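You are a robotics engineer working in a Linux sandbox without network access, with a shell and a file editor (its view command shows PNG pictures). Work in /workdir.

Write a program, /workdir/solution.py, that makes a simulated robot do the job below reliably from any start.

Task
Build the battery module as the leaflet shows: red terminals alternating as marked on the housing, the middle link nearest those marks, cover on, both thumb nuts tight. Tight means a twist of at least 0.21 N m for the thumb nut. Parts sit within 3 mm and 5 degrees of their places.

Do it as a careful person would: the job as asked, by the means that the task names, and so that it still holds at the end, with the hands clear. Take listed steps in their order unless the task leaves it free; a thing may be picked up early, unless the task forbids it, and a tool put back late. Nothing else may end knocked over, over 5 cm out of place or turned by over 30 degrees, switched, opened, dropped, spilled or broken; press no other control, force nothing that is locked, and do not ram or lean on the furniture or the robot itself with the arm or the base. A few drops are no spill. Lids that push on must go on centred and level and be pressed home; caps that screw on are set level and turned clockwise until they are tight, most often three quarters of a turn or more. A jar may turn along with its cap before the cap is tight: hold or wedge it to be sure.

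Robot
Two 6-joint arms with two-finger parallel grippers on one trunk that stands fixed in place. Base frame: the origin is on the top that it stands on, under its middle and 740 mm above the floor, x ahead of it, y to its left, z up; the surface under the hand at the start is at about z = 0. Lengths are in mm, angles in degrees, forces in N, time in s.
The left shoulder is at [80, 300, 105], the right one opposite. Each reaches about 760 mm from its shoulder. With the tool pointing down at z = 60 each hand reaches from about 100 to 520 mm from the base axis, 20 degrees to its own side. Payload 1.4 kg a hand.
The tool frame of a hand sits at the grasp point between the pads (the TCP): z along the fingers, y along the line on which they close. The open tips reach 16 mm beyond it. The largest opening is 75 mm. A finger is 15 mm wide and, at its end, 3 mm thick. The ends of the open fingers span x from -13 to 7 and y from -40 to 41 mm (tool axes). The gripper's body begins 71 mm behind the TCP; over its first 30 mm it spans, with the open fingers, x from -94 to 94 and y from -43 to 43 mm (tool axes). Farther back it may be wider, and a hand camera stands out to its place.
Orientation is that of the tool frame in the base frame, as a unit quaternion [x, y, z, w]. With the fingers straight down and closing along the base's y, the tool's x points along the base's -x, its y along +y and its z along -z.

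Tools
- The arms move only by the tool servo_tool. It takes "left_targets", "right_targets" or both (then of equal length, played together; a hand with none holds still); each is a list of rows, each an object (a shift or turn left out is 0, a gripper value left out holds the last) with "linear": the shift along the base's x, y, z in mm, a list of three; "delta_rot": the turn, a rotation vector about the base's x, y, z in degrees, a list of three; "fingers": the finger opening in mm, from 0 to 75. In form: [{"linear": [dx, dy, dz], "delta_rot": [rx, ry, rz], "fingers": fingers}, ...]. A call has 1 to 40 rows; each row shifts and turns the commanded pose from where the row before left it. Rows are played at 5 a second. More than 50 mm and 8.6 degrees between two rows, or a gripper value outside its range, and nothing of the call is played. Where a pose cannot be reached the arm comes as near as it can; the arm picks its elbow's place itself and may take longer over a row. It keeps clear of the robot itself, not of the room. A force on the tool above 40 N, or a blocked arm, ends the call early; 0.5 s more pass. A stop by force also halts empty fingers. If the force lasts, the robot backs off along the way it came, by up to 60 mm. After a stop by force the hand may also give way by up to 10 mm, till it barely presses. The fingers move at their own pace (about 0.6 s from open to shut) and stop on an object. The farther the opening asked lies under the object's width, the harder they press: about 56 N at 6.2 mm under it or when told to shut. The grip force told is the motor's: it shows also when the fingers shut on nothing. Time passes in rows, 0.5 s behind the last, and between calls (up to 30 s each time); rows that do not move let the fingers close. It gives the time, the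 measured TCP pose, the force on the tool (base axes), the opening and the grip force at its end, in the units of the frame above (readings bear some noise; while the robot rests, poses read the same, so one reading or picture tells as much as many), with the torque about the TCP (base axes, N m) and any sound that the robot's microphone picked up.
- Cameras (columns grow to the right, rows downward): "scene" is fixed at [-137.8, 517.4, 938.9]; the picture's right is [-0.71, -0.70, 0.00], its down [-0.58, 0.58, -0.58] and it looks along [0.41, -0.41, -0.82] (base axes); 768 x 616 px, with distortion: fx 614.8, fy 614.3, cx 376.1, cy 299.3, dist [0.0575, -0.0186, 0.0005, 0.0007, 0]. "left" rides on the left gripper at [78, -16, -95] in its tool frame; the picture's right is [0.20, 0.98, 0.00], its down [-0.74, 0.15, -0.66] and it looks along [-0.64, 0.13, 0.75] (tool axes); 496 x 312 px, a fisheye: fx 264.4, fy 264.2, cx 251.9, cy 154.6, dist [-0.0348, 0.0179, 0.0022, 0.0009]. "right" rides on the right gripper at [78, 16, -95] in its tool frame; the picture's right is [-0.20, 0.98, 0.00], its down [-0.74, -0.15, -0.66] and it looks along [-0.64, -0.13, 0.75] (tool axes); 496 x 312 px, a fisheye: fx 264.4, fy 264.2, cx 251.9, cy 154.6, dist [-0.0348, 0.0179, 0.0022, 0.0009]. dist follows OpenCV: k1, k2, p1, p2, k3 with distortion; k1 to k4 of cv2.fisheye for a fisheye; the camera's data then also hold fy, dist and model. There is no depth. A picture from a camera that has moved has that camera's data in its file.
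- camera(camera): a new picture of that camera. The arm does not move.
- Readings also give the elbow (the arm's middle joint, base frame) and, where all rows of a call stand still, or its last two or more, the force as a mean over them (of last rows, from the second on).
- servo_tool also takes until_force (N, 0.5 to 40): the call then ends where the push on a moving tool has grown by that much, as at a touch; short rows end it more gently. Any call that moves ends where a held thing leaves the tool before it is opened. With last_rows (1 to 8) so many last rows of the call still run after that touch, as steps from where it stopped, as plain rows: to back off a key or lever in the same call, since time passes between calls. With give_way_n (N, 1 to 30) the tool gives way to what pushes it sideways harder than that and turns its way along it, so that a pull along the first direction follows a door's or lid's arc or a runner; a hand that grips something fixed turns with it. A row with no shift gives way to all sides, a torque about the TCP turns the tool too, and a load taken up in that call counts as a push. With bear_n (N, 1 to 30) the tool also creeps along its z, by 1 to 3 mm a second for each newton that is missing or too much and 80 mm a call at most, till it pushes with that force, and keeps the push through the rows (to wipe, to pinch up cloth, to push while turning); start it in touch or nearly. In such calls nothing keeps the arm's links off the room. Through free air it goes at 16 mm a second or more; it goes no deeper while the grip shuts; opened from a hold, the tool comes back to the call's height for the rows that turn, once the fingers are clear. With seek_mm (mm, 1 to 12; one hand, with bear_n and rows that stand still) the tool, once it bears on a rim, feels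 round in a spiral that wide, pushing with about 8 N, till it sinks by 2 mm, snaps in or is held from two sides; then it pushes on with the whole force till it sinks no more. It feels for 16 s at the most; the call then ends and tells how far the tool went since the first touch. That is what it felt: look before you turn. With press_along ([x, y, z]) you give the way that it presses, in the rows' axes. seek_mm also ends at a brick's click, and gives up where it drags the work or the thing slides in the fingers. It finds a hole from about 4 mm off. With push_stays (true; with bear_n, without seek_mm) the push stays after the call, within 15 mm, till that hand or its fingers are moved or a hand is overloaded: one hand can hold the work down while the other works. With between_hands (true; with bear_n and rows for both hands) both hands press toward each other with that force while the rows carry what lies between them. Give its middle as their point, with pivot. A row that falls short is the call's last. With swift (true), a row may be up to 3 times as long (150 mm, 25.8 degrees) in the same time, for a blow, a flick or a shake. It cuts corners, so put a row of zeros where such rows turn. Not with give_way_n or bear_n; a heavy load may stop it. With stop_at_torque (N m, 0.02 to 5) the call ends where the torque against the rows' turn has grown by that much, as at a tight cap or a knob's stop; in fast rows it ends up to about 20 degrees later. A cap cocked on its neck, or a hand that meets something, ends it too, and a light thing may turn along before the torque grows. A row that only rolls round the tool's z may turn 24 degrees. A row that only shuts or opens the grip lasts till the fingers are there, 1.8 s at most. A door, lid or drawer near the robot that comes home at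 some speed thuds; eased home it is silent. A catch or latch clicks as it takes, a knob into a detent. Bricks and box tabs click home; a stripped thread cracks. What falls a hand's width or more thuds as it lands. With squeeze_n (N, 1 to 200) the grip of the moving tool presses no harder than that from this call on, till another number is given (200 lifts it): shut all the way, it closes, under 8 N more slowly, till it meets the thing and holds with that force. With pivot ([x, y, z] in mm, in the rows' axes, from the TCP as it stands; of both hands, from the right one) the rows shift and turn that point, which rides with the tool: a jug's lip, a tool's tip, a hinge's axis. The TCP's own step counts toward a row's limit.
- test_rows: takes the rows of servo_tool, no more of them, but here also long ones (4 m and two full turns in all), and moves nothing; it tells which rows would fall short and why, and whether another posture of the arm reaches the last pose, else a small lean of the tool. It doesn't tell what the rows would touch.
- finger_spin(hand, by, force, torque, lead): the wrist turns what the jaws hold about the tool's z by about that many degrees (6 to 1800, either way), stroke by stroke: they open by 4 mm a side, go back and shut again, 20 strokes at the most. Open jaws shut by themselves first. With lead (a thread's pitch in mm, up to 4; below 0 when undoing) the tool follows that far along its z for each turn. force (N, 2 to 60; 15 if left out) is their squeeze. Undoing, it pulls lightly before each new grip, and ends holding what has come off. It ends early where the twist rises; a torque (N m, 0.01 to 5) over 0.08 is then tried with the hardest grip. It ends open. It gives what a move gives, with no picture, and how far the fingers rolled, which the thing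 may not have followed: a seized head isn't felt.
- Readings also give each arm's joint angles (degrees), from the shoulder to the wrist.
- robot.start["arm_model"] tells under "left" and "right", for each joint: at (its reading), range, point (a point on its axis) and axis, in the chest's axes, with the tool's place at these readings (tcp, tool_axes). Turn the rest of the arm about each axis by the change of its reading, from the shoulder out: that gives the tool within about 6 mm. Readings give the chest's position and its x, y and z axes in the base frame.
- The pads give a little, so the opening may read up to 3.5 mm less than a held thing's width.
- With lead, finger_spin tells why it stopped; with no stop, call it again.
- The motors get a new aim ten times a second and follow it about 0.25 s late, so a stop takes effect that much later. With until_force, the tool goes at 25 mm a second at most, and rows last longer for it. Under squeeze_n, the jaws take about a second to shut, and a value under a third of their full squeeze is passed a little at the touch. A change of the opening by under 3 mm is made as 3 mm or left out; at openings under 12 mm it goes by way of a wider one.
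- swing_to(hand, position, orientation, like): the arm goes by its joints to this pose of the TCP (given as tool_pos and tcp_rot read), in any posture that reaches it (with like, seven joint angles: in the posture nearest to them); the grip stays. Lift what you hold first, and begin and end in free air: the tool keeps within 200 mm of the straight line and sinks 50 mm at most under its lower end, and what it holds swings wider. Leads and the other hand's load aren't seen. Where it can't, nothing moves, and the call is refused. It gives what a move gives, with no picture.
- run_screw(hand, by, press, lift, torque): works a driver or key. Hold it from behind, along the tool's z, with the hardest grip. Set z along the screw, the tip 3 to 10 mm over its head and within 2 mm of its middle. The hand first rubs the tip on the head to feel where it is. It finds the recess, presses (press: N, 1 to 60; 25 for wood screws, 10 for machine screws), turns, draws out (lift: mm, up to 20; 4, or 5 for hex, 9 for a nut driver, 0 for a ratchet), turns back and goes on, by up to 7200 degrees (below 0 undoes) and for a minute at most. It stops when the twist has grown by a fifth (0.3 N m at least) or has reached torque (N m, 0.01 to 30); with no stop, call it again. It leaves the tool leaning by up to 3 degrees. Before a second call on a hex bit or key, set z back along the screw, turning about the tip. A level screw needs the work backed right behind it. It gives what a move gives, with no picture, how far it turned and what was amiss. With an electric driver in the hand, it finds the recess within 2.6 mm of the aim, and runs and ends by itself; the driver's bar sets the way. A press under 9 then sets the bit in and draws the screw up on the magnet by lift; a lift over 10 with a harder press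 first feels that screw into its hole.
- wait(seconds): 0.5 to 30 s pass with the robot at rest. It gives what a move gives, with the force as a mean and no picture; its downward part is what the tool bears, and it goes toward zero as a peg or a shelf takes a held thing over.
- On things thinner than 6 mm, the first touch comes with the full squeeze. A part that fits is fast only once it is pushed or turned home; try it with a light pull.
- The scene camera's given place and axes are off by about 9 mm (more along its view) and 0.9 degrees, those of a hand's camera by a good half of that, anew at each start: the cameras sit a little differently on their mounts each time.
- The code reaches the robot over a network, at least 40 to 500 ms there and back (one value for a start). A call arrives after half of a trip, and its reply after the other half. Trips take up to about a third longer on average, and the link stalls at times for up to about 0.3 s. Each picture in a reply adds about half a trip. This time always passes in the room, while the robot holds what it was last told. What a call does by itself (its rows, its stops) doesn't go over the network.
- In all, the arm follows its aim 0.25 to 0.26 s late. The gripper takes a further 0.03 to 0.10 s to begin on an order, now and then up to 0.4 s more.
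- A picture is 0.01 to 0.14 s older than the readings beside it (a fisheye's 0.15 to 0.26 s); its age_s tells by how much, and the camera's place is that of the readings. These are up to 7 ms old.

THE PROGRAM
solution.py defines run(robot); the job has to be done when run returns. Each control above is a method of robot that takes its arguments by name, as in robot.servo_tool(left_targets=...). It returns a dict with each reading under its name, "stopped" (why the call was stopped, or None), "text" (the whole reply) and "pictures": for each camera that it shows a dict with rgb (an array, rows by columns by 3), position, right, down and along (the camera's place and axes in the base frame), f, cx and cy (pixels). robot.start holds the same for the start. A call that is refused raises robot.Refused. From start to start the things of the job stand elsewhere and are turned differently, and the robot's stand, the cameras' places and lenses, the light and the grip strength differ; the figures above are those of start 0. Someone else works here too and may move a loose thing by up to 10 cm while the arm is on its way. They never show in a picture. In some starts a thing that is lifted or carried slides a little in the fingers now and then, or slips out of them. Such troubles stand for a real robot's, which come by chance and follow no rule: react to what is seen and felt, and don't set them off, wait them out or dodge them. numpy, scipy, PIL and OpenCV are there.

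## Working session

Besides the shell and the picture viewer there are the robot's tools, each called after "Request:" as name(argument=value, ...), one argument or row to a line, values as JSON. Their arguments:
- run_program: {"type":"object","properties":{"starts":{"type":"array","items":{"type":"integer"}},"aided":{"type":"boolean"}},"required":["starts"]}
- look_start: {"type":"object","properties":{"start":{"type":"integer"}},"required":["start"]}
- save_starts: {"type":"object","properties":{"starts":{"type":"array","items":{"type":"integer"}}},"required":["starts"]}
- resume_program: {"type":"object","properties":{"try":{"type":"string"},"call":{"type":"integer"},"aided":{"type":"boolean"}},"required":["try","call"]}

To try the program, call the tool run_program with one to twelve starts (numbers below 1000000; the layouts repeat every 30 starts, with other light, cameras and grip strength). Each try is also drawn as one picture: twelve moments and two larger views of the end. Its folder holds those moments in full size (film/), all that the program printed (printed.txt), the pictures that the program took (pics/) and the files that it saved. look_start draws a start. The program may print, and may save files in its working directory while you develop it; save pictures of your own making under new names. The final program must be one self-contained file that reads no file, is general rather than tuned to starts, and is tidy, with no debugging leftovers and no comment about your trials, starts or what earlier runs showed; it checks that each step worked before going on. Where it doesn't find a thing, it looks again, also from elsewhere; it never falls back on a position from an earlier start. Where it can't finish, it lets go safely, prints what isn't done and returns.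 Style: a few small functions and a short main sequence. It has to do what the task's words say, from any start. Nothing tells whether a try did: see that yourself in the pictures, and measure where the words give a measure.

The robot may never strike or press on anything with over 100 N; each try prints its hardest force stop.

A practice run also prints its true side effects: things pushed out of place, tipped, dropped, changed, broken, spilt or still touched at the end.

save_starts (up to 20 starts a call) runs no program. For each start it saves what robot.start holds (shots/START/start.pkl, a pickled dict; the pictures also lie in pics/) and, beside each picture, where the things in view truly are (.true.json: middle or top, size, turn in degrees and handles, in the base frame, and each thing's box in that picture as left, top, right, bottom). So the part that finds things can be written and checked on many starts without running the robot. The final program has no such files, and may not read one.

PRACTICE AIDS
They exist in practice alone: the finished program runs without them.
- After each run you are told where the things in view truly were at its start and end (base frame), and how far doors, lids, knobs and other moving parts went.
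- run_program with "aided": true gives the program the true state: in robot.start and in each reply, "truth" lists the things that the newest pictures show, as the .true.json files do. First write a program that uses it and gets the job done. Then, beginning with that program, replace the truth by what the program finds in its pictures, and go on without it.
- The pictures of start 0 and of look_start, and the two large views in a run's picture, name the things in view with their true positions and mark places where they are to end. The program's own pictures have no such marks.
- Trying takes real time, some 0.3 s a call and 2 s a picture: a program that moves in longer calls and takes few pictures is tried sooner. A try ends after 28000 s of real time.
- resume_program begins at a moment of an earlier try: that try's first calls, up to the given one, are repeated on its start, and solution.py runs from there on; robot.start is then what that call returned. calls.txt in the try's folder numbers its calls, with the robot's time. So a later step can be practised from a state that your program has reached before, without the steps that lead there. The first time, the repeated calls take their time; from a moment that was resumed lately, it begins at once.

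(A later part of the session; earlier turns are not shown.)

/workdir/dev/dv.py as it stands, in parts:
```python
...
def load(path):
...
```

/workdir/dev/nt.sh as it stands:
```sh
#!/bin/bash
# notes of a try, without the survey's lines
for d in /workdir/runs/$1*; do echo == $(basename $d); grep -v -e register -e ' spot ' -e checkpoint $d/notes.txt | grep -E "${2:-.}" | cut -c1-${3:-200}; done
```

```bash
cd /workdir; python3 - <<'E'
import pickle,numpy as np
L=pickle.load(open('runs/019_start32/log.pkl','rb'))
for k in list(range(484,513)):
    n,kw,r=L[k]
    if n=='servo_tool':
        print(k,len(kw.get('right_targets',[])),r['right_joint angles'],r['right_tool_pos'],r['right_contact_force'],r['stopped'],[(a,str(b)[:150]) for a,b in r.items() if 'reach' in a or 'leant' in a])
E
dev/nt.sh 019_start42 . 190 | sed -n '/^\[496 /,/^\[530 /p' | grep -v measure; dev/nt.sh 019_start32 . 190 | sed -n '/^\[349 /,/^\[483 /p' | grep -v measure
```

```text
484 0 [13.9, -1.8, 0.0, 85.3, 74.0, 82.6, -21.6] [352.7, -221.9, 218.0] [-0.1, 0.7, -4.3] None []
485 2 [13.9, -1.8, 0.0, 85.3, 74.0, 82.3, -21.6] [352.6, -221.1, 218.0] [-1.1, 2.1, -4.4] None []
486 26 [52.9, 47.8, 0.0, 52.9, 44.9, 94.2, 3.4] [409.8, 146.2, 73.0] [1.4, 0.7, 2.8] None []
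488 18 [54.5, 55.0, 0.0, 44.5, 47.1, 101.7, 15.8] [417.1, 163.0, 52.2] [-8.5, -14.4, -3.3] None [('right hand out of reach, approached as far as the arm can', 'row 5 (row 5: the arm would meet the other arm; short by 3.0 mm and 1.0 degrees)')]
489 1 [54.5, 55.1, 0.0, 44.1, 47.3, 102.0, 16.3] [417.7, 163.1, 53.5] [-8.6, -13.4, -2.7] None []
490 2 [54.4, 55.0, 0.0, 44.2, 47.3, 101.9, 16.3] [418.3, 162.9, 53.9] [0.7, 0.2, 0.3] None []
491 11 [54.4, 55.1, 0.0, 44.1, 47.3, 102.0, 16.4] [418.9, 162.2, 52.9] [-5.8, -7.8, -0.5] None [('right hand out of reach, approached as far as the arm can', 'row 3 (row 3: the arm would meet the other arm; short by 8.0 mm and 1.0 degrees)')]
492 2 [54.3, 55.4, 0.0, 44.1, 47.3, 102.0, 16.6] [419.3, 161.8, 50.6] [-7.6, -12.0, -2.7] None []
493 11 [52.5, 48.6, 0.0, 53.8, 44.3, 94.1, 3.2] [412.0, 142.6, 61.4] [-8.0, -11.9, -3.1] None []
495 17 [51.1, 56.1, 0.0, 47.8, 43.2, 90.2, -3.3] [430.0, 153.5, 26.1] [4.5, 5.0, 0.6] None []
496 17 [51.5, 55.1, 0.0, 48.2, 43.4, 89.1, -3.5] [423.6, 157.0, 33.4] [1.6, 1.8, -1.6] None []
497 16 [51.5, 54.0, 0.0, 48.5, 43.5, 89.1, -3.5] [423.7, 157.1, 42.2] [-2.0, -2.8, -3.8] None []
499 16 [51.6, 55.6, 0.0, 45.4, 43.3, 90.2, -2.0] [431.3, 164.3, 46.1] [2.8, 3.5, 0.1] None []
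500 16 [51.6, 56.3, 0.0, 45.5, 42.5, 90.4, -1.6] [432.0, 166.0, 39.4] [1.8, 2.7, 0.9] None []
501 15 [51.6, 56.3, 0.0, 46.2, 42.9, 90.3, -1.8] [429.4, 162.8, 33.9] [-5.0, -5.2, -2.2] None []
502 13 [51.5, 57.6, 0.0, 45.0, 42.6, 90.4, -1.7] [433.0, 165.4, 29.9] [3.4, 4.6, 1.7] None []
503 2 [51.5, 57.5, 0.0, 45.0, 42.5, 90.4, -1.7] [432.9, 165.6, 30.0] [3.6, 4.1, 1.3] None []
504 5 [51.5, 57.7, 0.0, 41.3, 46.7, 90.3, -1.7] [431.2, 163.3, 44.4] [-8.6, -9.9, -3.2] None []
505 34 [47.7, 57.4, 0.0, 15.0, 32.0, 93.4, -24.9] [538.1, 183.2, 281.3] [-2.5, -1.7, 1.3] None [('right hand out of reach, approached as far as the arm can', 'row 12 (row 12: the arm is stretched; short by 12.0 mm and 2.0 degrees)')]
506 1 [47.7, 57.4, 0.0, 15.0, 31.9, 93.4, -25.4] [538.5, 183.1, 281.8] [-1.9, -1.3, 1.6] None []
507 1 [47.7, 57.4, 0.0, 15.0, 31.9, 93.4, -25.4] [538.6, 183.1, 281.8] [-0.4, -1.0, 1.3] None []
508 1 [47.7, 57.4, 0.0, 14.9, 31.9, 93.4, -25.4] [538.8, 183.0, 281.7] [-1.6, -2.3, 0.8] None []
509 1 [47.7, 57.4, 0.0, 14.9, 31.9, 93.4, -25.4] [538.9, 183.0, 281.8] [-1.6, -2.0, 1.2] None []
510 1 [47.7, 57.4, 0.0, 14.9, 31.9, 93.4, -25.4] [538.9, 183.1, 281.9] [-1.8, -1.8, 1.2] None []
511 1 [47.7, 57.4, 0.0, 14.8, 31.9, 93.4, -25.4] [538.9, 183.0, 281.9] [-2.0, -1.7, 1.2] None []
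512 0 [47.6, 57.5, 0.0, 14.7, 31.8, 93.4, -25.4] [539.2, 183.0, 282.2] [-1.5, -2.6, 1.0] None []
[496 c1389 r1309] gripped 26.90 50.80 [0.4 0 -0.4 0 0 0 ]
[501 c1402 r1324] miss [-2.08 2.06 -4.67 -0.24 -0.75 -0.03]
[503 c1411 r1331] tap 0 [0.2 0 16.4 0.1 0 0 ] [0 0 0 0 0 -0.]
[504 c1414 r1334] lowered -1 [-0.7 -0.1 10.2 0.9 -1.1 0.1] [-0.3 -0.5 4.6]
[505 c1418 r1338] tap 1 [1.5 0.8 16.3 0.1 0 -0.1] [0 0 0 0 0 -0.]
[506 c1422 r1343] lowered -1 [-0.5 -0.1 10.1 1.2 -1.2 0 ] [0.1 -0.6 5.7]
[507 c1426 r1347] tap 2 [-0.9 0.7 15.5 0 0.1 0.2] [0 0 0 0 0 -0.]
[508 c1429 r1352] lowered -1 [-0.3 0.6 5.8 0.9 -0.7 0 ] [0.5 1.1 3.1]
[510 c1436 r1363] lowered 16.79 [3 1.3 7.3 -0.8 -1.5 -0.4] [4 -0.7 -3.6]
[511 c1439 r1367] lowered 5.79 [2.9 1.5 6.6 0.2 -0.3 -0.2] [5.7 -1.1 3 ]
[513 c1445 r1371] back [1.3 0 1.7 0.1 -0.3 -0.4]
[515 c1452 r1379] stroke 1 [0.7 -2.3 0.8 0.3 -0.1 -99.2] 0.09 26.90
[517 c1458 r1384] back [0 -0.1 -1.2 0 0 0 ]
[519 c1464 r1392] stroke 2 [-0.4 -1.9 -1.6 -0.3 0.1 -99.4] 0.11 25.50
[521 c1471 r1396] back [0 0.1 1.3 0 -0.1 -0.1]
[523 c1477 r1404] stroke 3 [-0.6 -1.9 0.7 0 0.1 -98.9] 0.10 25.50
[525 c1483 r1408] back [-0.7 0 -0.6 0 0.1 0.3]
[527 c1490 r1417] stroke 4 [-1 -1.6 -1.4 -0.3 0.4 -99.3] 0.06 26.20
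[529 c1496 r1421] back [0 -0.3 0.2 -0.1 0.1 -0.3]
[531 c1502 r1430] stroke 5 [-0.3 -2.1 -0.3 -0.2 -0.1 -99.1] 0.12 26.90
[533 c1509 r1434] back [-0.4 -0.1 0.8 -0.1 0 0 ]
[535 c1515 r1441] stroke 6 [0.1 -2.3 0.1 0 -0.2 -99.3] 0.10 27.40
[537 c1521 r1445] back [0.7 -0.1 0.5 0 -0.1 0.1]
[539 c1527 r1454] stroke 7 [0.5 -2.3 -0.3 -0.1 0.1 -99.3] 0.09 26.90
[541 c1534 r1458] back [0.3 0.7 -0.4 0 -0.1 0.1]
[543 c1539 r1466] stroke 8 [0.7 -2.4 -1 0.1 -0.1 -99.2] 0.11 25.50
[545 c1546 r1470] back [-0.5 0.5 -0.7 -0.2 0.2 -0.2]
[547 c1553 r1479] stroke 9 [-1.1 -1.5 -1.5 -0.5 0.6 -99.1] 0.12 25.50
[549 c1559 r1483] back [-0.1 -0.3 -0.3 0.1 -0.1 -0.3]
[551 c1565 r1490] stroke 10 [-1.7 -1.3 -0.9 -0.4 0.4 -99.1] 0.10 25.50
[553 c1571 r1494] back [-0.9 -0.1 -1.1 0 0 0.3]
[555 c1577 r1501] stroke 11 [-0.3 -1.9 -1.4 -0.5 0.4 -99 ] 0.09 26.70
[557 c1583 r1505] back [-0.4 -0.1 0 0 0 0.2]
[559 c1589 r1513] stroke 12 [-0.3 -2 -0.5 -0.5 0.4 -99.4] 0.12 27.10
[561 c1595 r1517] back [0.5 -0.2 -0.2 -0.1 0.1 -0.3]
[563 c1601 r1525] stroke 13 [0.1 -2 -0.7 -0.3 0 -99.3] 0.12 27.40
[565 c1608 r1529] back [-0.4 0 0.4 0 0.1 0 ]
[567 c1614 r1538] stroke 14 [-0.8 -2 -0.1 -0.4 0.1 -99.1] 0.14 25.50
[569 c1620 r1541] back [0.2 0.2 1.6 0.2 -0.2 0.1]
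[571 c1627 r1551] stroke 15 [-0.5 -2 0.9 -0.1 0.1 -99.2] 0.11 25.50
[573 c1634 r1554] back [-0.1 -0.7 -1.1 0 0.1 -0.2]
[575 c1639 r1562] stroke 16 [-0.8 -1.7 -1.5 -0.1 0 -99 ] 0.09 26.50
[577 c1646 r1566] back [0.3 0.3 1.7 -0.1 -0.1 0 ]
[579 c1652 r1575] stroke 17 [0.4 -2.1 1.2 0.2 0 -99.3] 0.09 26.90
[581 c1658 r1579] back [-0.5 0 0.8 0.1 -0.1 0 ]
[583 c1664 r1588] stroke 18 [0 -1.9 0.3 0.1 0.3 -98.9] 0.13 27.10
[585 c1670 r1592] back [-0.5 0.4 0.3 0.1 0.1 0.2]
[587 c1676 r1600] stroke 19 [0.4 -1.9 -0.3 -0.1 0 -99.1] 0.12 26.70
[589 c1683 r1604] back [-0.2 -0.1 -0.2 0 0.1 -0.1]
[591 c1689 r1614] stroke 20 [-0.1 -1.6 -0.6 0 -0.3 -99 ] 0.07 25.50
[593 c1695 r1619] back [-0.2 0.1 0.5 0 0 0 ]
[595 c1702 r1630] stroke 21 [-0.8 -1.5 -0.3 0.1 0.1 -99.2] 0.15 25.50
[597 c1708 r1633] back [0.3 0.3 0.4 0 -0.1 0.1]
[599 c1716 r1645] stroke 22 [-15.3 7.6 2.9 -0.5 4.3 -98.7] -0.01 0.00
[602 c1726 r1652] back [1.5 0.1 0.1 0.4 -0.1 0 ]
[604 c1729 r1656] step 0 [-0.7 0.9 0.2 0.3 0 -0.7] 0.41 25.30
[605 c1730 r1659] step 3 [-0.4 1 0.2 0.2 -0.3 -2.8] 0.54 25.30
[609 c1734 r1665] placed 0.67 [-1.3 0.6 -0.3 -0.2 -1 -0.2]
[609 c1734 r1669] MOVE nut left (15,0,30) 60 0 0 -6.46 [165.4 -6.4 0 0 0 -2.6] [371.8 -3.6 137.5 0 0 103.5]
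[614 c1760 r1684] locate nut 0.53 37 [-1.2 -2.1 0 0 0 -0.2] [0 -0.4 0.1 0 0 0 ]
[616 c1764 r1687] locate nut 0.60 46 [1.4 1.7 0 0 0 0.7] [0.1 -0.9 0.4 0.1 0 0.1]
[620 c1776 r1695] gripped 26.50 51.30 [1.5 -0.6 0.9 0.1 0.2 0.2]
[626 c1795 r1719] miss [-2.63 -1.22 -5.01 0.59 -0.55 0.01]
[629 c1808 r1732] tap 0 [0.2 -0.1 16.8 -0.1 0.1 0 ] [0 0 0 0 0 -0.]
[630 c1811 r1736] lowered -1 [2.2 0.4 10.2 -0.7 0.9 0 ] [1.6 -2.2 3.6]
[634 c1826 r1751] tap 1 [-0.6 -0.4 15 0 -0.3 -0.1] [0 0 0 0 0 -0.]
[635 c1830 r1755] lowered -1 [0.3 -0.1 10.1 -0.7 1.4 0 ] [0.8 -2.1 3 ]
[637 c1837 r1763] tap 2 [1.1 0.2 16.4 0 0.1 0 ] [0 0 0 0 0 -0.]
[638 c1841 r1769] lowered -1 [0.5 -0.2 9.7 -0.7 1.2 0.1] [0.7 -1.6 4 ]
[641 c1852 r1778] tap 3 [-0.7 1.1 15.1 0 0 0 ] [0 0 0 0 0 -0.]
[642 c1855 r1784] lowered -1 [-0.6 0 5.1 -0.4 0.5 -0.1] [1.7 -2.1 2.1]
[644 c1862 r1797] lowered 16.14 [0.7 0.9 6.6 1.6 1 0 ] [5 -3.9 -1.6]
[645 c1865 r1801] lowered 5.14 [-0.2 -0.4 5.6 0.4 0.2 0.4] [0.1 -0.5 -2.8]
[649 c1879 r1809] back [0 -0.2 -1.7 -0.1 -0.1 0.1]
[651 c1886 r1819] stroke 1 [1.1 -1.3 -1.9 1.1 -0.5 -98.9] 0.08 25.80
[654 c1896 r1826] back [0.1 0.5 -1.2 0 -0.2 0 ]
[656 c1903 r1836] stroke 2 [2.9 -2.2 -1.3 1.2 -0.5 -99.1] 0.05 25.50
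[658 c1909 r1841] back [-0.7 0.3 -0.8 0.1 0 0 ]
[660 c1916 r1853] stroke 3 [2.8 -2.1 -1.1 1.4 -0.8 -98.9] 0.13 25.50
[662 c1922 r1856] back [-1 -0.5 1.4 0.1 0.2 0 ]
[664 c1930 r1865] stroke 4 [2.2 -1.8 0.5 0.9 -0.6 -98.3] 0.12 25.50
[666 c1936 r1869] back [0.2 -0.7 0.5 -0.2 0 -0.1]
[668 c1942 r1879] stroke 5 [2.2 -1.5 0.2 1 -0.6 -98.4] 0.11 25.50
[670 c1949 r1883] back [-1.3 0.5 1.3 -0.1 0.2 -0.2]
[672 c1955 r1891] stroke 6 [2.6 -1.9 0.5 0.8 -0.5 -98.4] 0.11 25.50
[674 c1962 r1897] back [0.7 -0.1 -3.1 0.3 -0.4 0.2]
[676 c1968 r1906] stroke 7 [1.3 -1.2 -3.3 0.9 -0.7 -98.7] 0.12 26.50
[678 c1974 r1910] back [-0.8 -0.4 2.8 0 0.3 0 ]
[680 c1981 r1921] stroke 8 [0.5 -0.9 1.9 0.1 -0.5 -99.2] 0.13 26.90
[682 c1988 r1926] back [1.1 -0.6 -1.5 0.1 -0.2 0.1]
[684 c1994 r1935] stroke 9 [1.1 -1.2 -2.1 0.6 -0.6 -98.8] 0.10 27.60
[686 c2001 r1939] back [0 0.5 0.3 0 0 0.1]
[688 c2007 r1948] stroke 10 [1.5 -1.2 -0.4 0.8 -0.6 -98.6] 0.15 26.90
[690 c2014 r1954] back [0.3 -1 -3.1 0 -0.3 -0.1]
[692 c2020 r1962] stroke 11 [0.4 -1 -3.1 1.1 -0.7 -98.7] 0.09 25.50
[694 c2026 r1966] back [-0.8 -0.1 0.8 0 0 0 ]
[696 c2033 r1975] stroke 12 [2 -1.7 0.2 0.9 -0.7 -98.5] 0.14 25.50
[698 c2040 r1980] back [0.1 -0.1 0.6 -0.2 0 0 ]
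[700 c2047 r1991] stroke 13 [2.4 -1.9 -0.1 0.7 -0.6 -98.4] 0.10 25.50
[702 c2053 r1996] back [-0.6 -0.8 -0.3 0.1 0.1 -0.2]
[704 c2060 r2006] stroke 14 [1.8 -1.5 -0.6 0.9 -0.6 -98.6] 0.10 25.50
[706 c2066 r2013] back [0.9 0.3 0 0.1 0 0.1]
[708 c2073 r2024] stroke 15 [3.4 -2.1 -0.4 1.4 -0.9 -98.6] 0.14 25.50
[710 c2079 r2029] back [-1.1 -0.9 1.4 -0.3 0.2 0.1]
[712 c2086 r2041] stroke 16 [1.9 -1.2 0.9 1.1 -0.6 -98.3] 0.10 25.50
[714 c2092 r2047] back [0.8 0.4 -2.3 0.3 -0.2 0 ]
[716 c2100 r2060] stroke 17 [2.6 -1.6 -2.3 1.3 -1 -99.2] 0.10 25.50
[718 c2106 r2066] back [0.2 0.1 1.4 -0.1 0.2 0 ]
[720 c2114 r2078] stroke 18 [2.6 -1.8 0.9 0.8 -0.9 -99.2] 0.06 25.50
[722 c2121 r2084] back [0.9 -0.4 -2.7 0.1 -0.2 0 ]
[724 c2127 r2094] stroke 19 [1.8 -1.2 -3 1.5 -0.9 -98.8] 0.12 26.70
[726 c2133 r2100] back [-1.3 -1 2.2 -0.3 0.3 0 ]
[728 c2140 r2112] stroke 20 [0 -0.5 1.7 0.2 0 -99.2] 0.10 27.10
[730 c2146 r2117] back [-0.7 -0.2 -0.3 -0.1 0 -0.1]
[732 c2153 r2128] stroke 21 [0.9 -0.9 -0.6 0.9 -0.4 -98.7] 0.13 27.40
[734 c2159 r2134] back [0.3 0.3 0 0.1 0 -0.1]
[736 c2166 r2144] stroke 22 [1.9 -1.1 -0.4 1.3 -0.4 -98 ] 0.27 26.20
[738 c2172 r2150] back [1.5 0.9 -2.4 0.4 -0.2 0.2]
[740 c2176 r2156] stroke 23 [0.5 0.5 -2.5 0.2 0.5 -14.4] -0.23 25.50
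[743 c2184 r2163] back [0.9 -0.8 -0.3 -0.3 -0.3 0.8]
[745 c2186 r2167] step 0 [0.3 -2.5 0.2 -0.3 -0.1 -1.7] 0.24 26.50
[746 c2188 r2170] step 3 [0 -2.9 0.1 -0.3 0.1 -4.8] 0.17 26.00
[747 c2189 r2172] step 6 [-0.1 -2.9 0 -0.4 0.1 -8.5] 0.02 25.80
[748 c2190 r2174] step 9 [0 -2.5 0 -0.6 0.1 -11 ] 0.25 25.30
[749 c2191 r2177] step 12 [-0.2 -2.3 0 -0.1 0.2 -12.4] 0.44 25.30
[750 c2193 r2179] step 15 [-0.3 -2.3 -0.1 -0.2 0.4 -15 ] 0.52 25.30
[754 c2197 r2185] placed 0.62 [-0.3 1.4 -0.3 1.5 -0.8 0.2]
[349 c995 r970] gripped 26.30 52.70 [0.6 -1.1 0.4 0.2 0.1 0.1]
[356 c1015 r997] miss [-0.26 -0.98 -1.02 0.12 1.3 -0.12]
[357 c1020 r1001] tap 0 [-0.3 -0.1 16.3 -0.2 0.4 -0.2] [0 0 0 0 0 -0.]
[358 c1024 r1007] lowered -1 [0.2 1.8 10.5 -1.4 -0.5 0 ] [1.1 0.6 5.4]
[359 c1028 r1010] tap 1 [0.6 -0.3 15.4 -0.1 -0.1 -0.1] [0 0 0 0 0 -0.]
[360 c1031 r1016] lowered -1 [-0.5 1.4 10.4 -1.1 -0.5 -0.1] [1.7 0.4 5.9]
[363 c1042 r1028] tap 2 [0.6 0.7 17.1 -0.1 0 0 ] [0 0 0 0 0 -0.]
[364 c1046 r1033] lowered -1 [0.3 0.8 10.3 -1.3 -0.4 0 ] [-0.8 0 4.9]
[366 c1053 r1041] tap 3 [-1.8 0.5 14.8 0.2 0.1 0 ] [0 0 0 0 0 -0.]
[367 c1057 r1047] lowered -1 [0.4 0.4 5.4 -1 -0.5 0 ] [0 -0.1 1.7]
[369 c1064 r1058] lowered 16.38 [0.7 -0.1 6.3 -0.4 1.3 -0.3] [-1.6 -0.5 -9.3]
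[370 c1067 r1063] lowered 5.38 [1 0.1 5.7 0 0.3 0.1] [4.9 3.2 2.3]
[372 c1073 r1067] back [0.1 -2 1.4 -0.5 -0.1 -0.2]
[374 c1080 r1076] stroke 1 [1.4 -0.5 1.1 -0.6 -0.3 -99.1] 0.11 25.60
[376 c1087 r1081] back [0.8 0.1 1.2 -0.3 0 0 ]
[378 c1094 r1091] stroke 2 [1.2 -0.2 1 0 -0.1 -99.5] 0.09 25.60
[380 c1101 r1095] back [1.1 0.9 -0.7 0.2 0 -0.1]
[382 c1108 r1106] stroke 3 [1.6 0.5 -0.9 0.5 0.2 -99.1] 0.13 25.60
[384 c1115 r1111] back [-0.3 -0.4 0.7 -0.1 0 -0.2]
[386 c1122 r1120] stroke 4 [1.8 0.6 0.5 0.4 -0.1 -98.6] 0.10 25.60
[388 c1128 r1124] back [0.2 0.4 0.4 -0.1 0 0.2]
[390 c1135 r1134] stroke 5 [1.9 0.7 0 0.6 -0.1 -98.9] 0.07 25.60
[392 c1142 r1138] back [-0.4 0.7 0.7 -0.1 0 -0.2]
[394 c1149 r1149] stroke 6 [2.3 1.2 0.3 0.6 0.2 -99 ] 0.09 25.60
[396 c1155 r1153] back [0.3 0.3 -0.4 0.1 0 -0.1]
[398 c1162 r1163] stroke 7 [1.5 0.6 -0.9 0.6 0.5 -98.8] 0.13 25.60
[400 c1169 r1167] back [0.3 -0.7 -0.1 -0.1 0 0.3]
[402 c1176 r1177] stroke 8 [1.5 0.3 -0.4 0.2 0 -99.4] 0.09 25.60
[404 c1182 r1181] back [0 0.3 -1.6 0.3 0.1 -0.1]
[406 c1190 r1190] stroke 9 [1 -0.3 -1.9 0.3 0.4 -99.4] 0.14 26.60
[408 c1197 r1194] back [-0.5 0.3 0.1 0 0.2 0.1]
[410 c1204 r1204] stroke 10 [1.3 0 0.1 0.3 0 -99.2] 0.11 27.50
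[412 c1210 r1208] back [0.5 -0.4 1.3 -0.2 -0.3 0.1]
[414 c1218 r1217] stroke 11 [0.5 -1.4 1.3 -0.4 -0.2 -99.7] 0.12 27.40
[416 c1224 r1222] back [0.4 -0.2 0.6 -0.2 0 -0.2]
[418 c1231 r1231] stroke 12 [0.3 -1.4 0.3 0.3 -0.2 -98.9] 0.09 26.30
[420 c1238 r1236] back [-0.3 0.1 -0.9 0.2 -0.1 0.1]
[422 c1245 r1245] stroke 13 [1 -0.1 -1.1 -0.3 0.1 -99.1] 0.13 25.60
[424 c1251 r1249] back [-0.4 0.8 0.9 -0.1 0.1 0 ]
[426 c1259 r1260] stroke 14 [2.2 1 0.2 0.6 0.2 -99.3] 0.10 25.60
[428 c1265 r1264] back [-0.1 -0.3 1.8 -0.1 -0.1 0 ]
[430 c1272 r1274] stroke 15 [1.5 0.4 1.2 0.1 0.2 -98.7] 0.08 25.60
[432 c1279 r1279] back [0.1 1.5 -1.4 0.3 0.2 -0.3]
[434 c1286 r1290] stroke 16 [1.8 0.9 -1.3 0.6 0.6 -99.1] 0.10 25.60
[436 c1292 r1295] back [1.4 1.1 0 0.1 -0.2 0.2]
[438 c1300 r1308] stroke 17 [0.9 0.1 -0.5 0 0.1 -98.9] 0.13 25.70
[440 c1307 r1313] back [-0.9 -1.3 1.1 -0.3 -0.2 0.2]
[442 c1314 r1324] stroke 18 [1.9 0.7 0.1 0.3 0.2 -99.3] 0.08 25.60
[444 c1321 r1328] back [-0.3 0.4 -1 0.1 0 0 ]
[446 c1328 r1338] stroke 19 [1.9 1.3 -1.1 0.4 0.5 -99 ] 0.09 25.60
[448 c1335 r1343] back [-0.7 -0.5 1.2 -0.4 -0.1 -0.1]
[450 c1342 r1352] stroke 20 [1.6 0.6 0.5 0.1 0.2 -99.1] 0.09 25.60
[452 c1349 r1357] back [-0.3 0.6 -2.3 0.3 0 0 ]
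[454 c1356 r1368] stroke 21 [1.6 0.5 -2.2 0 0.7 -99.8] 0.10 25.70
[456 c1362 r1373] back [0.5 -0.2 1 -0.1 0.1 -0.2]
[458 c1370 r1385] stroke 22 [0.7 -0.4 0.7 0 0.3 -99.6] 0.07 26.30
[460 c1376 r1389] back [0.1 0.8 -0.6 0 0 0 ]
[462 c1384 r1400] stroke 23 [9.1 11.8 1.4 3.1 1 -97.8] 0.25 15.80
[464 c1390 r1403] back [-0.7 -0.8 0.5 -0.1 0.1 -0.2]
[466 c1398 r1414] stroke 24 [10 17 1.8 4.2 1.3 -97.8] 0.03 0.00
[470 c1412 r1423] back [0.2 -0.3 1 -0.1 -0.2 0 ]
[472 c1414 r1426] step 0 [0.6 -0.3 1 -0.4 -0.1 -0.7] 0.48 26.80
[473 c1416 r1428] step 3 [1.3 -0.6 1 -0.7 -0.1 -3.8] 0.40 26.80
[474 c1417 r1430] step 6 [1.4 -1.1 1.2 -0.8 -0.4 -6.8] 0.34 26.60
[475 c1418 r1432] step 9 [1.8 -1.6 1 -0.6 -0.5 -10.2] 0.25 26.30
[476 c1420 r1434] step 12 [2.9 -2.4 1.1 -0.7 -0.6 -13.5] 0.19 25.90
[477 c1421 r1436] step 15 [3.2 -3.1 1.2 -0.6 -0.7 -17.3] 0.11 25.60
[478 c1422 r1438] step 18 [2.9 -3.3 1.3 -0.9 -0.6 -19 ] 0.31 25.20
[479 c1423 r1441] step 21 [3.1 -3.7 1.1 -1.4 -0.3 -20.9] 0.55 25.00
```

```bash
cd /workdir/src; wc -l *.py; cat a_frames.py b_shapes.py c_parts.py
```

```text
   80 a_frames.py
   75 b_shapes.py
   87 c_parts.py
  227 d_view.py
  189 e_arm.py
  242 f_plan.py
  116 g_find.py
  221 h_bench.py
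  326 i_work.py
   15 j_main.py
 1578 total
"""Builds the battery module: separators, cells, links, cover, thumb nuts.

Every part has a solid model whose outline is fitted to the edges in the pictures. The housing
is the landmark that calibrates the arms. Lengths are in mm and angles in degrees.
"""
import contextlib
import copy
import functools
import itertools
from collections import namedtuple

import cv2
import numpy as np
from numpy.linalg import inv, norm
from scipy.spatial.transform import Rotation


class Trouble(Exception):
    """A step did not work."""


# ---------------------------------------------------------------- frames

def shift(x=0.0, y=0.0, z=0.0):
    pose = np.eye(4)
    pose[:3, 3] = x, y, z
    return pose


def turn(axis, degrees):
    """The turn about axis 0, 1 or 2; an array of angles gives an array of turns."""
    angle = np.radians(degrees)
    i, j = (axis + 1) % 3, (axis + 2) % 3
    pose = np.tile(np.eye(4), np.shape(angle) + (1, 1))
    pose[..., i, i] = pose[..., j, j] = np.cos(angle)
    pose[..., j, i] = np.sin(angle)
    pose[..., i, j] = -np.sin(angle)
    return pose


def frame(position, axes):
    pose = shift(*position)
    pose[:3, :3] = axes
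    return pose


def to_pose(step):
    """The pose for a step of six numbers: a shift and a rotation vector."""
    return frame(step[:3], Rotation.from_rotvec(step[3:], degrees=True).as_matrix())


def to_step(pose):
    spin = Rotation.from_matrix(pose[..., :3, :3]).as_rotvec(degrees=True)
    return np.concatenate([pose[..., :3, 3], spin], -1)


def carry(pose, points):
    """Points of a frame, seen from outside it; the pose may be an array of poses."""
    return np.asarray(points, float) @ pose[..., :3, :3].swapaxes(-1, -2) + pose[..., None, :3, 3]


def blend(first, second, share):
    """The pose that share of the way from the first to the second."""
    return first @ to_pose(share * to_step(inv(first) @ second))


def apart(first, second):
    """The distance and the angle between two poses."""
    step = to_step(inv(first) @ second)
    return np.array([norm(step[:3]), norm(step[3:])])


def yaw(pose):
    return np.degrees(np.arctan2(pose[1, 0], pose[0, 0]))


def unit(vectors):
    return vectors / (norm(vectors, axis=-1, keepdims=True) + 1e-12)


# ---------------------------------------------------------------- shapes

# OTHER stands for any colour; BULK is for rough shapes, whose outlines are not fitted.
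TABLE, STEEL, BLACK, AMBER, RED, BLUE, TAN, ORANGE, COPPER, BRASS, YELLOW, PAPER, OTHER, BULK = range(14)


def prism(corners, bottom, top, colour):
    return [(x, y, bottom) for x, y in corners], [(x, y, top) for x, y in corners], colour


def box(x, y, length, width, bottom, top, colour):
    signs = (-1, -1), (1, -1), (1, 1), (-1, 1)
    return prism([(x + i * length / 2, y + j * width / 2) for i, j in signs], bottom, top, colour)


def rod(x, y, radius, bottom, top, colour, sides=12):
    angles = np.arange(sides) * 2 * np.pi / sides
    return prism(np.c_[x + radius * np.cos(angles), y + radius * np.sin(angles)], bottom, top, colour)


class Model:
    """Convex solids, each given by its bottom ring, top ring and colour, with a margin to keep."""

    def __init__(self, solids, margin=0):
        self.margin = margin
        self.solids = [(np.array(low, float), np.array(high, float), colour) for low, high, colour in solids]
        normals, offsets, edges = [], [], []
        for low, high, _ in self.solids:
            low2, high2 = np.roll(low, -1, 0), np.roll(high, -1, 0)
            faces = np.vstack([np.cross(high2 - low, high - low2),
                               np.cross(low, low2).sum(0), np.cross(high, high2).sum(0)])
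            middles = np.vstack([(low + low2 + high + high2) / 4, low.mean(0), high.mean(0)])
            faces = unit(faces * ((middles - middles[-2:].mean(0)) * faces).sum(1, keepdims=True))
            normals.append(faces)
            offsets.append((faces * middles).sum(1))
            sides = faces[:-2]
            for edge in ((low, low2, sides, faces[-2]), (high, high2, sides, faces[-1]),
                         (low, high, sides, np.roll(sides, 1, 0))):
                edges.append(np.stack(np.broadcast_arrays(*edge), 1))
        self.first_face = np.cumsum([0] + [len(faces) for faces in normals[:-1]])
        self.normals, self.offsets, self.edges = np.vstack(normals), np.concatenate(offsets), np.vstack(edges)
        self.colours = np.array([colour for _, _, colour in solids])
        self.edge_colours = np.repeat(self.colours, [3 * len(low) for low, _, _ in solids])
        self.low, self.high = self.edges[:, 0].min(0), self.edges[:, 0].max(0)
        self.middle, self.radius = (self.low + self.high) / 2, norm(self.high - self.low) / 2

    def distance(self, points):
        """How far the points lie outside (negative: inside); near corners it errs on the low side."""
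        return np.maximum.reduceat(points @ self.normals.T - self.offsets, self.first_face, 1).min(1)

    def cast(self, pose, rays):
        """Depth and colour where rays from the origin first meet the model at this pose."""
        slopes = (rays @ pose[:3, :3] @ self.normals.T).astype(np.float32)
        slopes[slopes == 0] = 1e-9
        depths = (self.offsets - self.normals @ inv(pose)[:3, 3]).astype(np.float32) / slopes
        enter = np.maximum.reduceat(np.where(slopes < 0, depths, 0), self.first_face, 1)
        leave = np.minimum.reduceat(np.where(slopes > 0, depths, 1e5), self.first_face, 1)
        enter[enter >= leave] = np.inf
        return enter.min(1), self.colours[enter.argmin(1)]

    def skin(self):
        """Points all over the surface."""
        points, spacing = [], 9 + 1.3 * self.margin
        for low, high, _ in self.solids:
            quads = [(low[k - 1], low[k], high[k - 1], high[k]) for k in range(len(low))]
            quads += [ring[np.array([0, 1, 3, 2]) * len(ring) // 4] for ring in (low, high)]
            for a, b, c, d in quads:
                for t in np.linspace(0, 1, int(max(norm(c - a), norm(d - b)) / spacing) + 2):
                    start, end = a + t * (c - a), b + t * (d - b)
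                    points.append(np.linspace(start, end, int(norm(end - start) / spacing) + 2))
        points = np.vstack(points)
        return points[np.unique(np.round(points / (0.6 * spacing)), axis=0, return_index=True)[1]]


PITCH, FLOOR, RIM, POST, SHOULDER, STUD = 38.3, 16, 55.5, 102.5, 132.5, 148
CELL_TOP, TERMINAL, ROW, COVER_THICK = 98, 108, 16, 5
SLOTS = [shift(x, 0, 8) for x in (-42, 0, 42)]
BOTH = -1, 1
# The leaflet's steps, with the seats in the housing's frame; its marks are on the side of negative y.
SEATS = {
    'separator': [shift(k * PITCH, 0, FLOOR) for k in (-1, 0, 1)],
    'cell': [shift((k - 1.5) * PITCH, 0, FLOOR) @ turn(2, 180 * k) for k in range(4)],
    'link': [shift(k * PITCH, ROW if k else -ROW, FLOOR + CELL_TOP) for k in (-1, 0, 1)],
    'cover': [shift(0, 0, SHOULDER)],
    'nut': [shift(POST * i, 0, SHOULDER + COVER_THICK) for i in BOTH]}

MODELS = {
    'housing': Model(
        [box(0, 0, 287.4, 127.3, 0, 6, STEEL), box(0, 0, 240, 100, 6, FLOOR, STEEL)]
        + [box(100 * i, 57 * j, 28.7, 12, 6, 17, AMBER) for i in BOTH for j in BOTH]
        + [box(127.6 * i, 0, 12, 58.8, 6, 17, AMBER) for i in BOTH]
        + [box(0, 30.7 * j, 149, 3.5, FLOOR, RIM, BLACK) for j in BOTH]
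        + [box(72.8 * i, 0, 3.5, 64.8, FLOOR, RIM, BLACK) for i in BOTH]
        + [box(k * PITCH, 0, 11, 62, FLOOR, RIM - 2, BLACK) for k in (-1, 0, 1)]
        + [box(k * PITCH, -32.4, 28, .4, 22.8, 44.7, RED) for k in (-1.5, .5)]
        + [rod(POST * i, 0, 7.25, FLOOR, SHOULDER, STEEL, 6) for i in BOTH]
        + [rod(POST * i, 0, 3, SHOULDER, STUD, STEEL, 8) for i in BOTH]),
    'leaflet': Model(
        [([(-210, -95, 0), (210, -95, 0), (210, -88, 0), (-210, -88, 0)],
          [(-210, 56, 262), (210, 56, 262), (210, 63, 262), (-210, 63, 262)], PAPER),
         box(0, 4, 420, 184, 0, 3, BULK), box(0, 20, 300, 8, 0, 180, BULK)]),
    'holder': Model([box(0, 0, 123, 70, 0, 7.5, STEEL), box(0, 0, 99, 69, 7.5, 32, STEEL)]),
    'separator': Model([box(0, 0, 4, 55.4, 0, 93.7, TAN)]),
    'cell': Model(
        [box(0, 0, 25.6, 55.4, 0, 96, BLUE), box(0, 0, 24.5, 54, 96, 96.3, STEEL),
         box(0, -ROW, 21.3, 20.3, 96, CELL_TOP, RED), box(0, ROW, 21.3, 20.3, 96, CELL_TOP, BLACK)]
        + [rod(0, ROW * j, 3.5, CELL_TOP, TERMINAL, STEEL, 8) for j in BOTH]),
    'link': Model(
        [box(0, 0, 56, 17, 0, 2, COPPER), box(0, 0, 17.3, 16.5, 2, 16.5, ORANGE)]
        + [rod(19.1 * i, 0, 4.9, 1.9, 2.1, OTHER) for i in BOTH]),
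    'cover': Model(
        [box(0, 0, 232, 58, 4.5, COVER_THICK, OTHER), box(0, 0, 60, 12.4, COVER_THICK, 25, BLACK)]
        + [prism([(82 * i - 7.3, -7), (82 * i + 7.3, -7), (82 * i, 6.5)], 5, 5.1, YELLOW) for i in BOTH]),
    'nut': Model([rod(0, 0, 14.1, 5, 16, BRASS, 20), rod(0, 0, 6, 0, 5, BULK, 8), rod(0, 0, 3.1, 16, 16.1, BLACK, 8)]),
    'mast': Model([rod(0, 0, 50, 0, 45, BULK), rod(0, 0, 42, 45, 75, BULK),
                   (rod(0, 0, 26, 75, 650, BULK, 8)[0], rod(-200, 0, 30, 75, 650, BULK, 8)[1], BULK)]),
    'wall': Model([box(0, 100, 2000, 200, 0, 900, BULK)]),
}

# Cuts through a finger, from its tip: z, front and back x, inner and outer y beyond the gap.
FINGER_CUTS = [(14.2, 5.7, -5.5, .1, 2.9), (-1.6, 5.7, -19.6, .2, 5.5),
               (-15.1, 6.1, -32, 1.1, 8.1), (-51, 6.1, -64.3, 3.2, 23.1)]


def finger(sign):
    rings = [[(front, sign * inner, z), (front, sign * outer, z), (back, sign * outer, z), (back, sign * inner, z)]
             for z, front, back, inner, outer in FINGER_CUTS]
    solids = [(low, high, BLACK) for low, high in zip(rings, rings[1:])]
    return Model(solids + [box(-45, sign * 14, 103, 26, -68, -51, BULK)])


FINGERS = {sign: finger(sign) for sign in BOTH}
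GRIPPER = Model([box(-42, 0, 94, 90, -95, -66, BULK), rod(-44, 0, 32, -170, -95, BULK, 8)], 6)
CAMERA = Model([box(0, 0, 30, 30, -26, 4, BULK)], 4)
LINKS = [Model([rod(0, 0, 54, -105, 40, BULK)], 3)] + [Model([solid], 15) for solid in (
    box(0, 0, 64, 84, -30, 295, BULK), box(-52, 0, 76, 70, -20, 275, BULK),
    box(0, 0, 64, 70, -25, 50, BULK), box(-32, 0, 126, 60, -30, 30, BULK))]


class Thing:
    """Something with a shape and a pose; once it is part of the module it also has a seat."""

    def __init__(self, kind, pose, model=None):
        self.kind, self.pose, self.model, self.seat = kind, pose, model or MODELS[kind], None


def joined(things):
    """The things as one rigid body, in the frame of the first."""
    slots = [inv(things[0].pose) @ thing.pose for thing in things]
    solids = [(carry(slot, low), carry(slot, high), colour)
              for thing, slot in zip(things, slots) for low, high, colour in thing.model.solids]
    return Thing(things[0].kind, things[0].pose, Model(solids))


def move_together(things, pose):
    """Moves the things as one rigid body, so that the first gets this pose."""
    change = pose @ inv(things[0].pose)
    for thing in things:
        thing.pose = change @ thing.pose
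```

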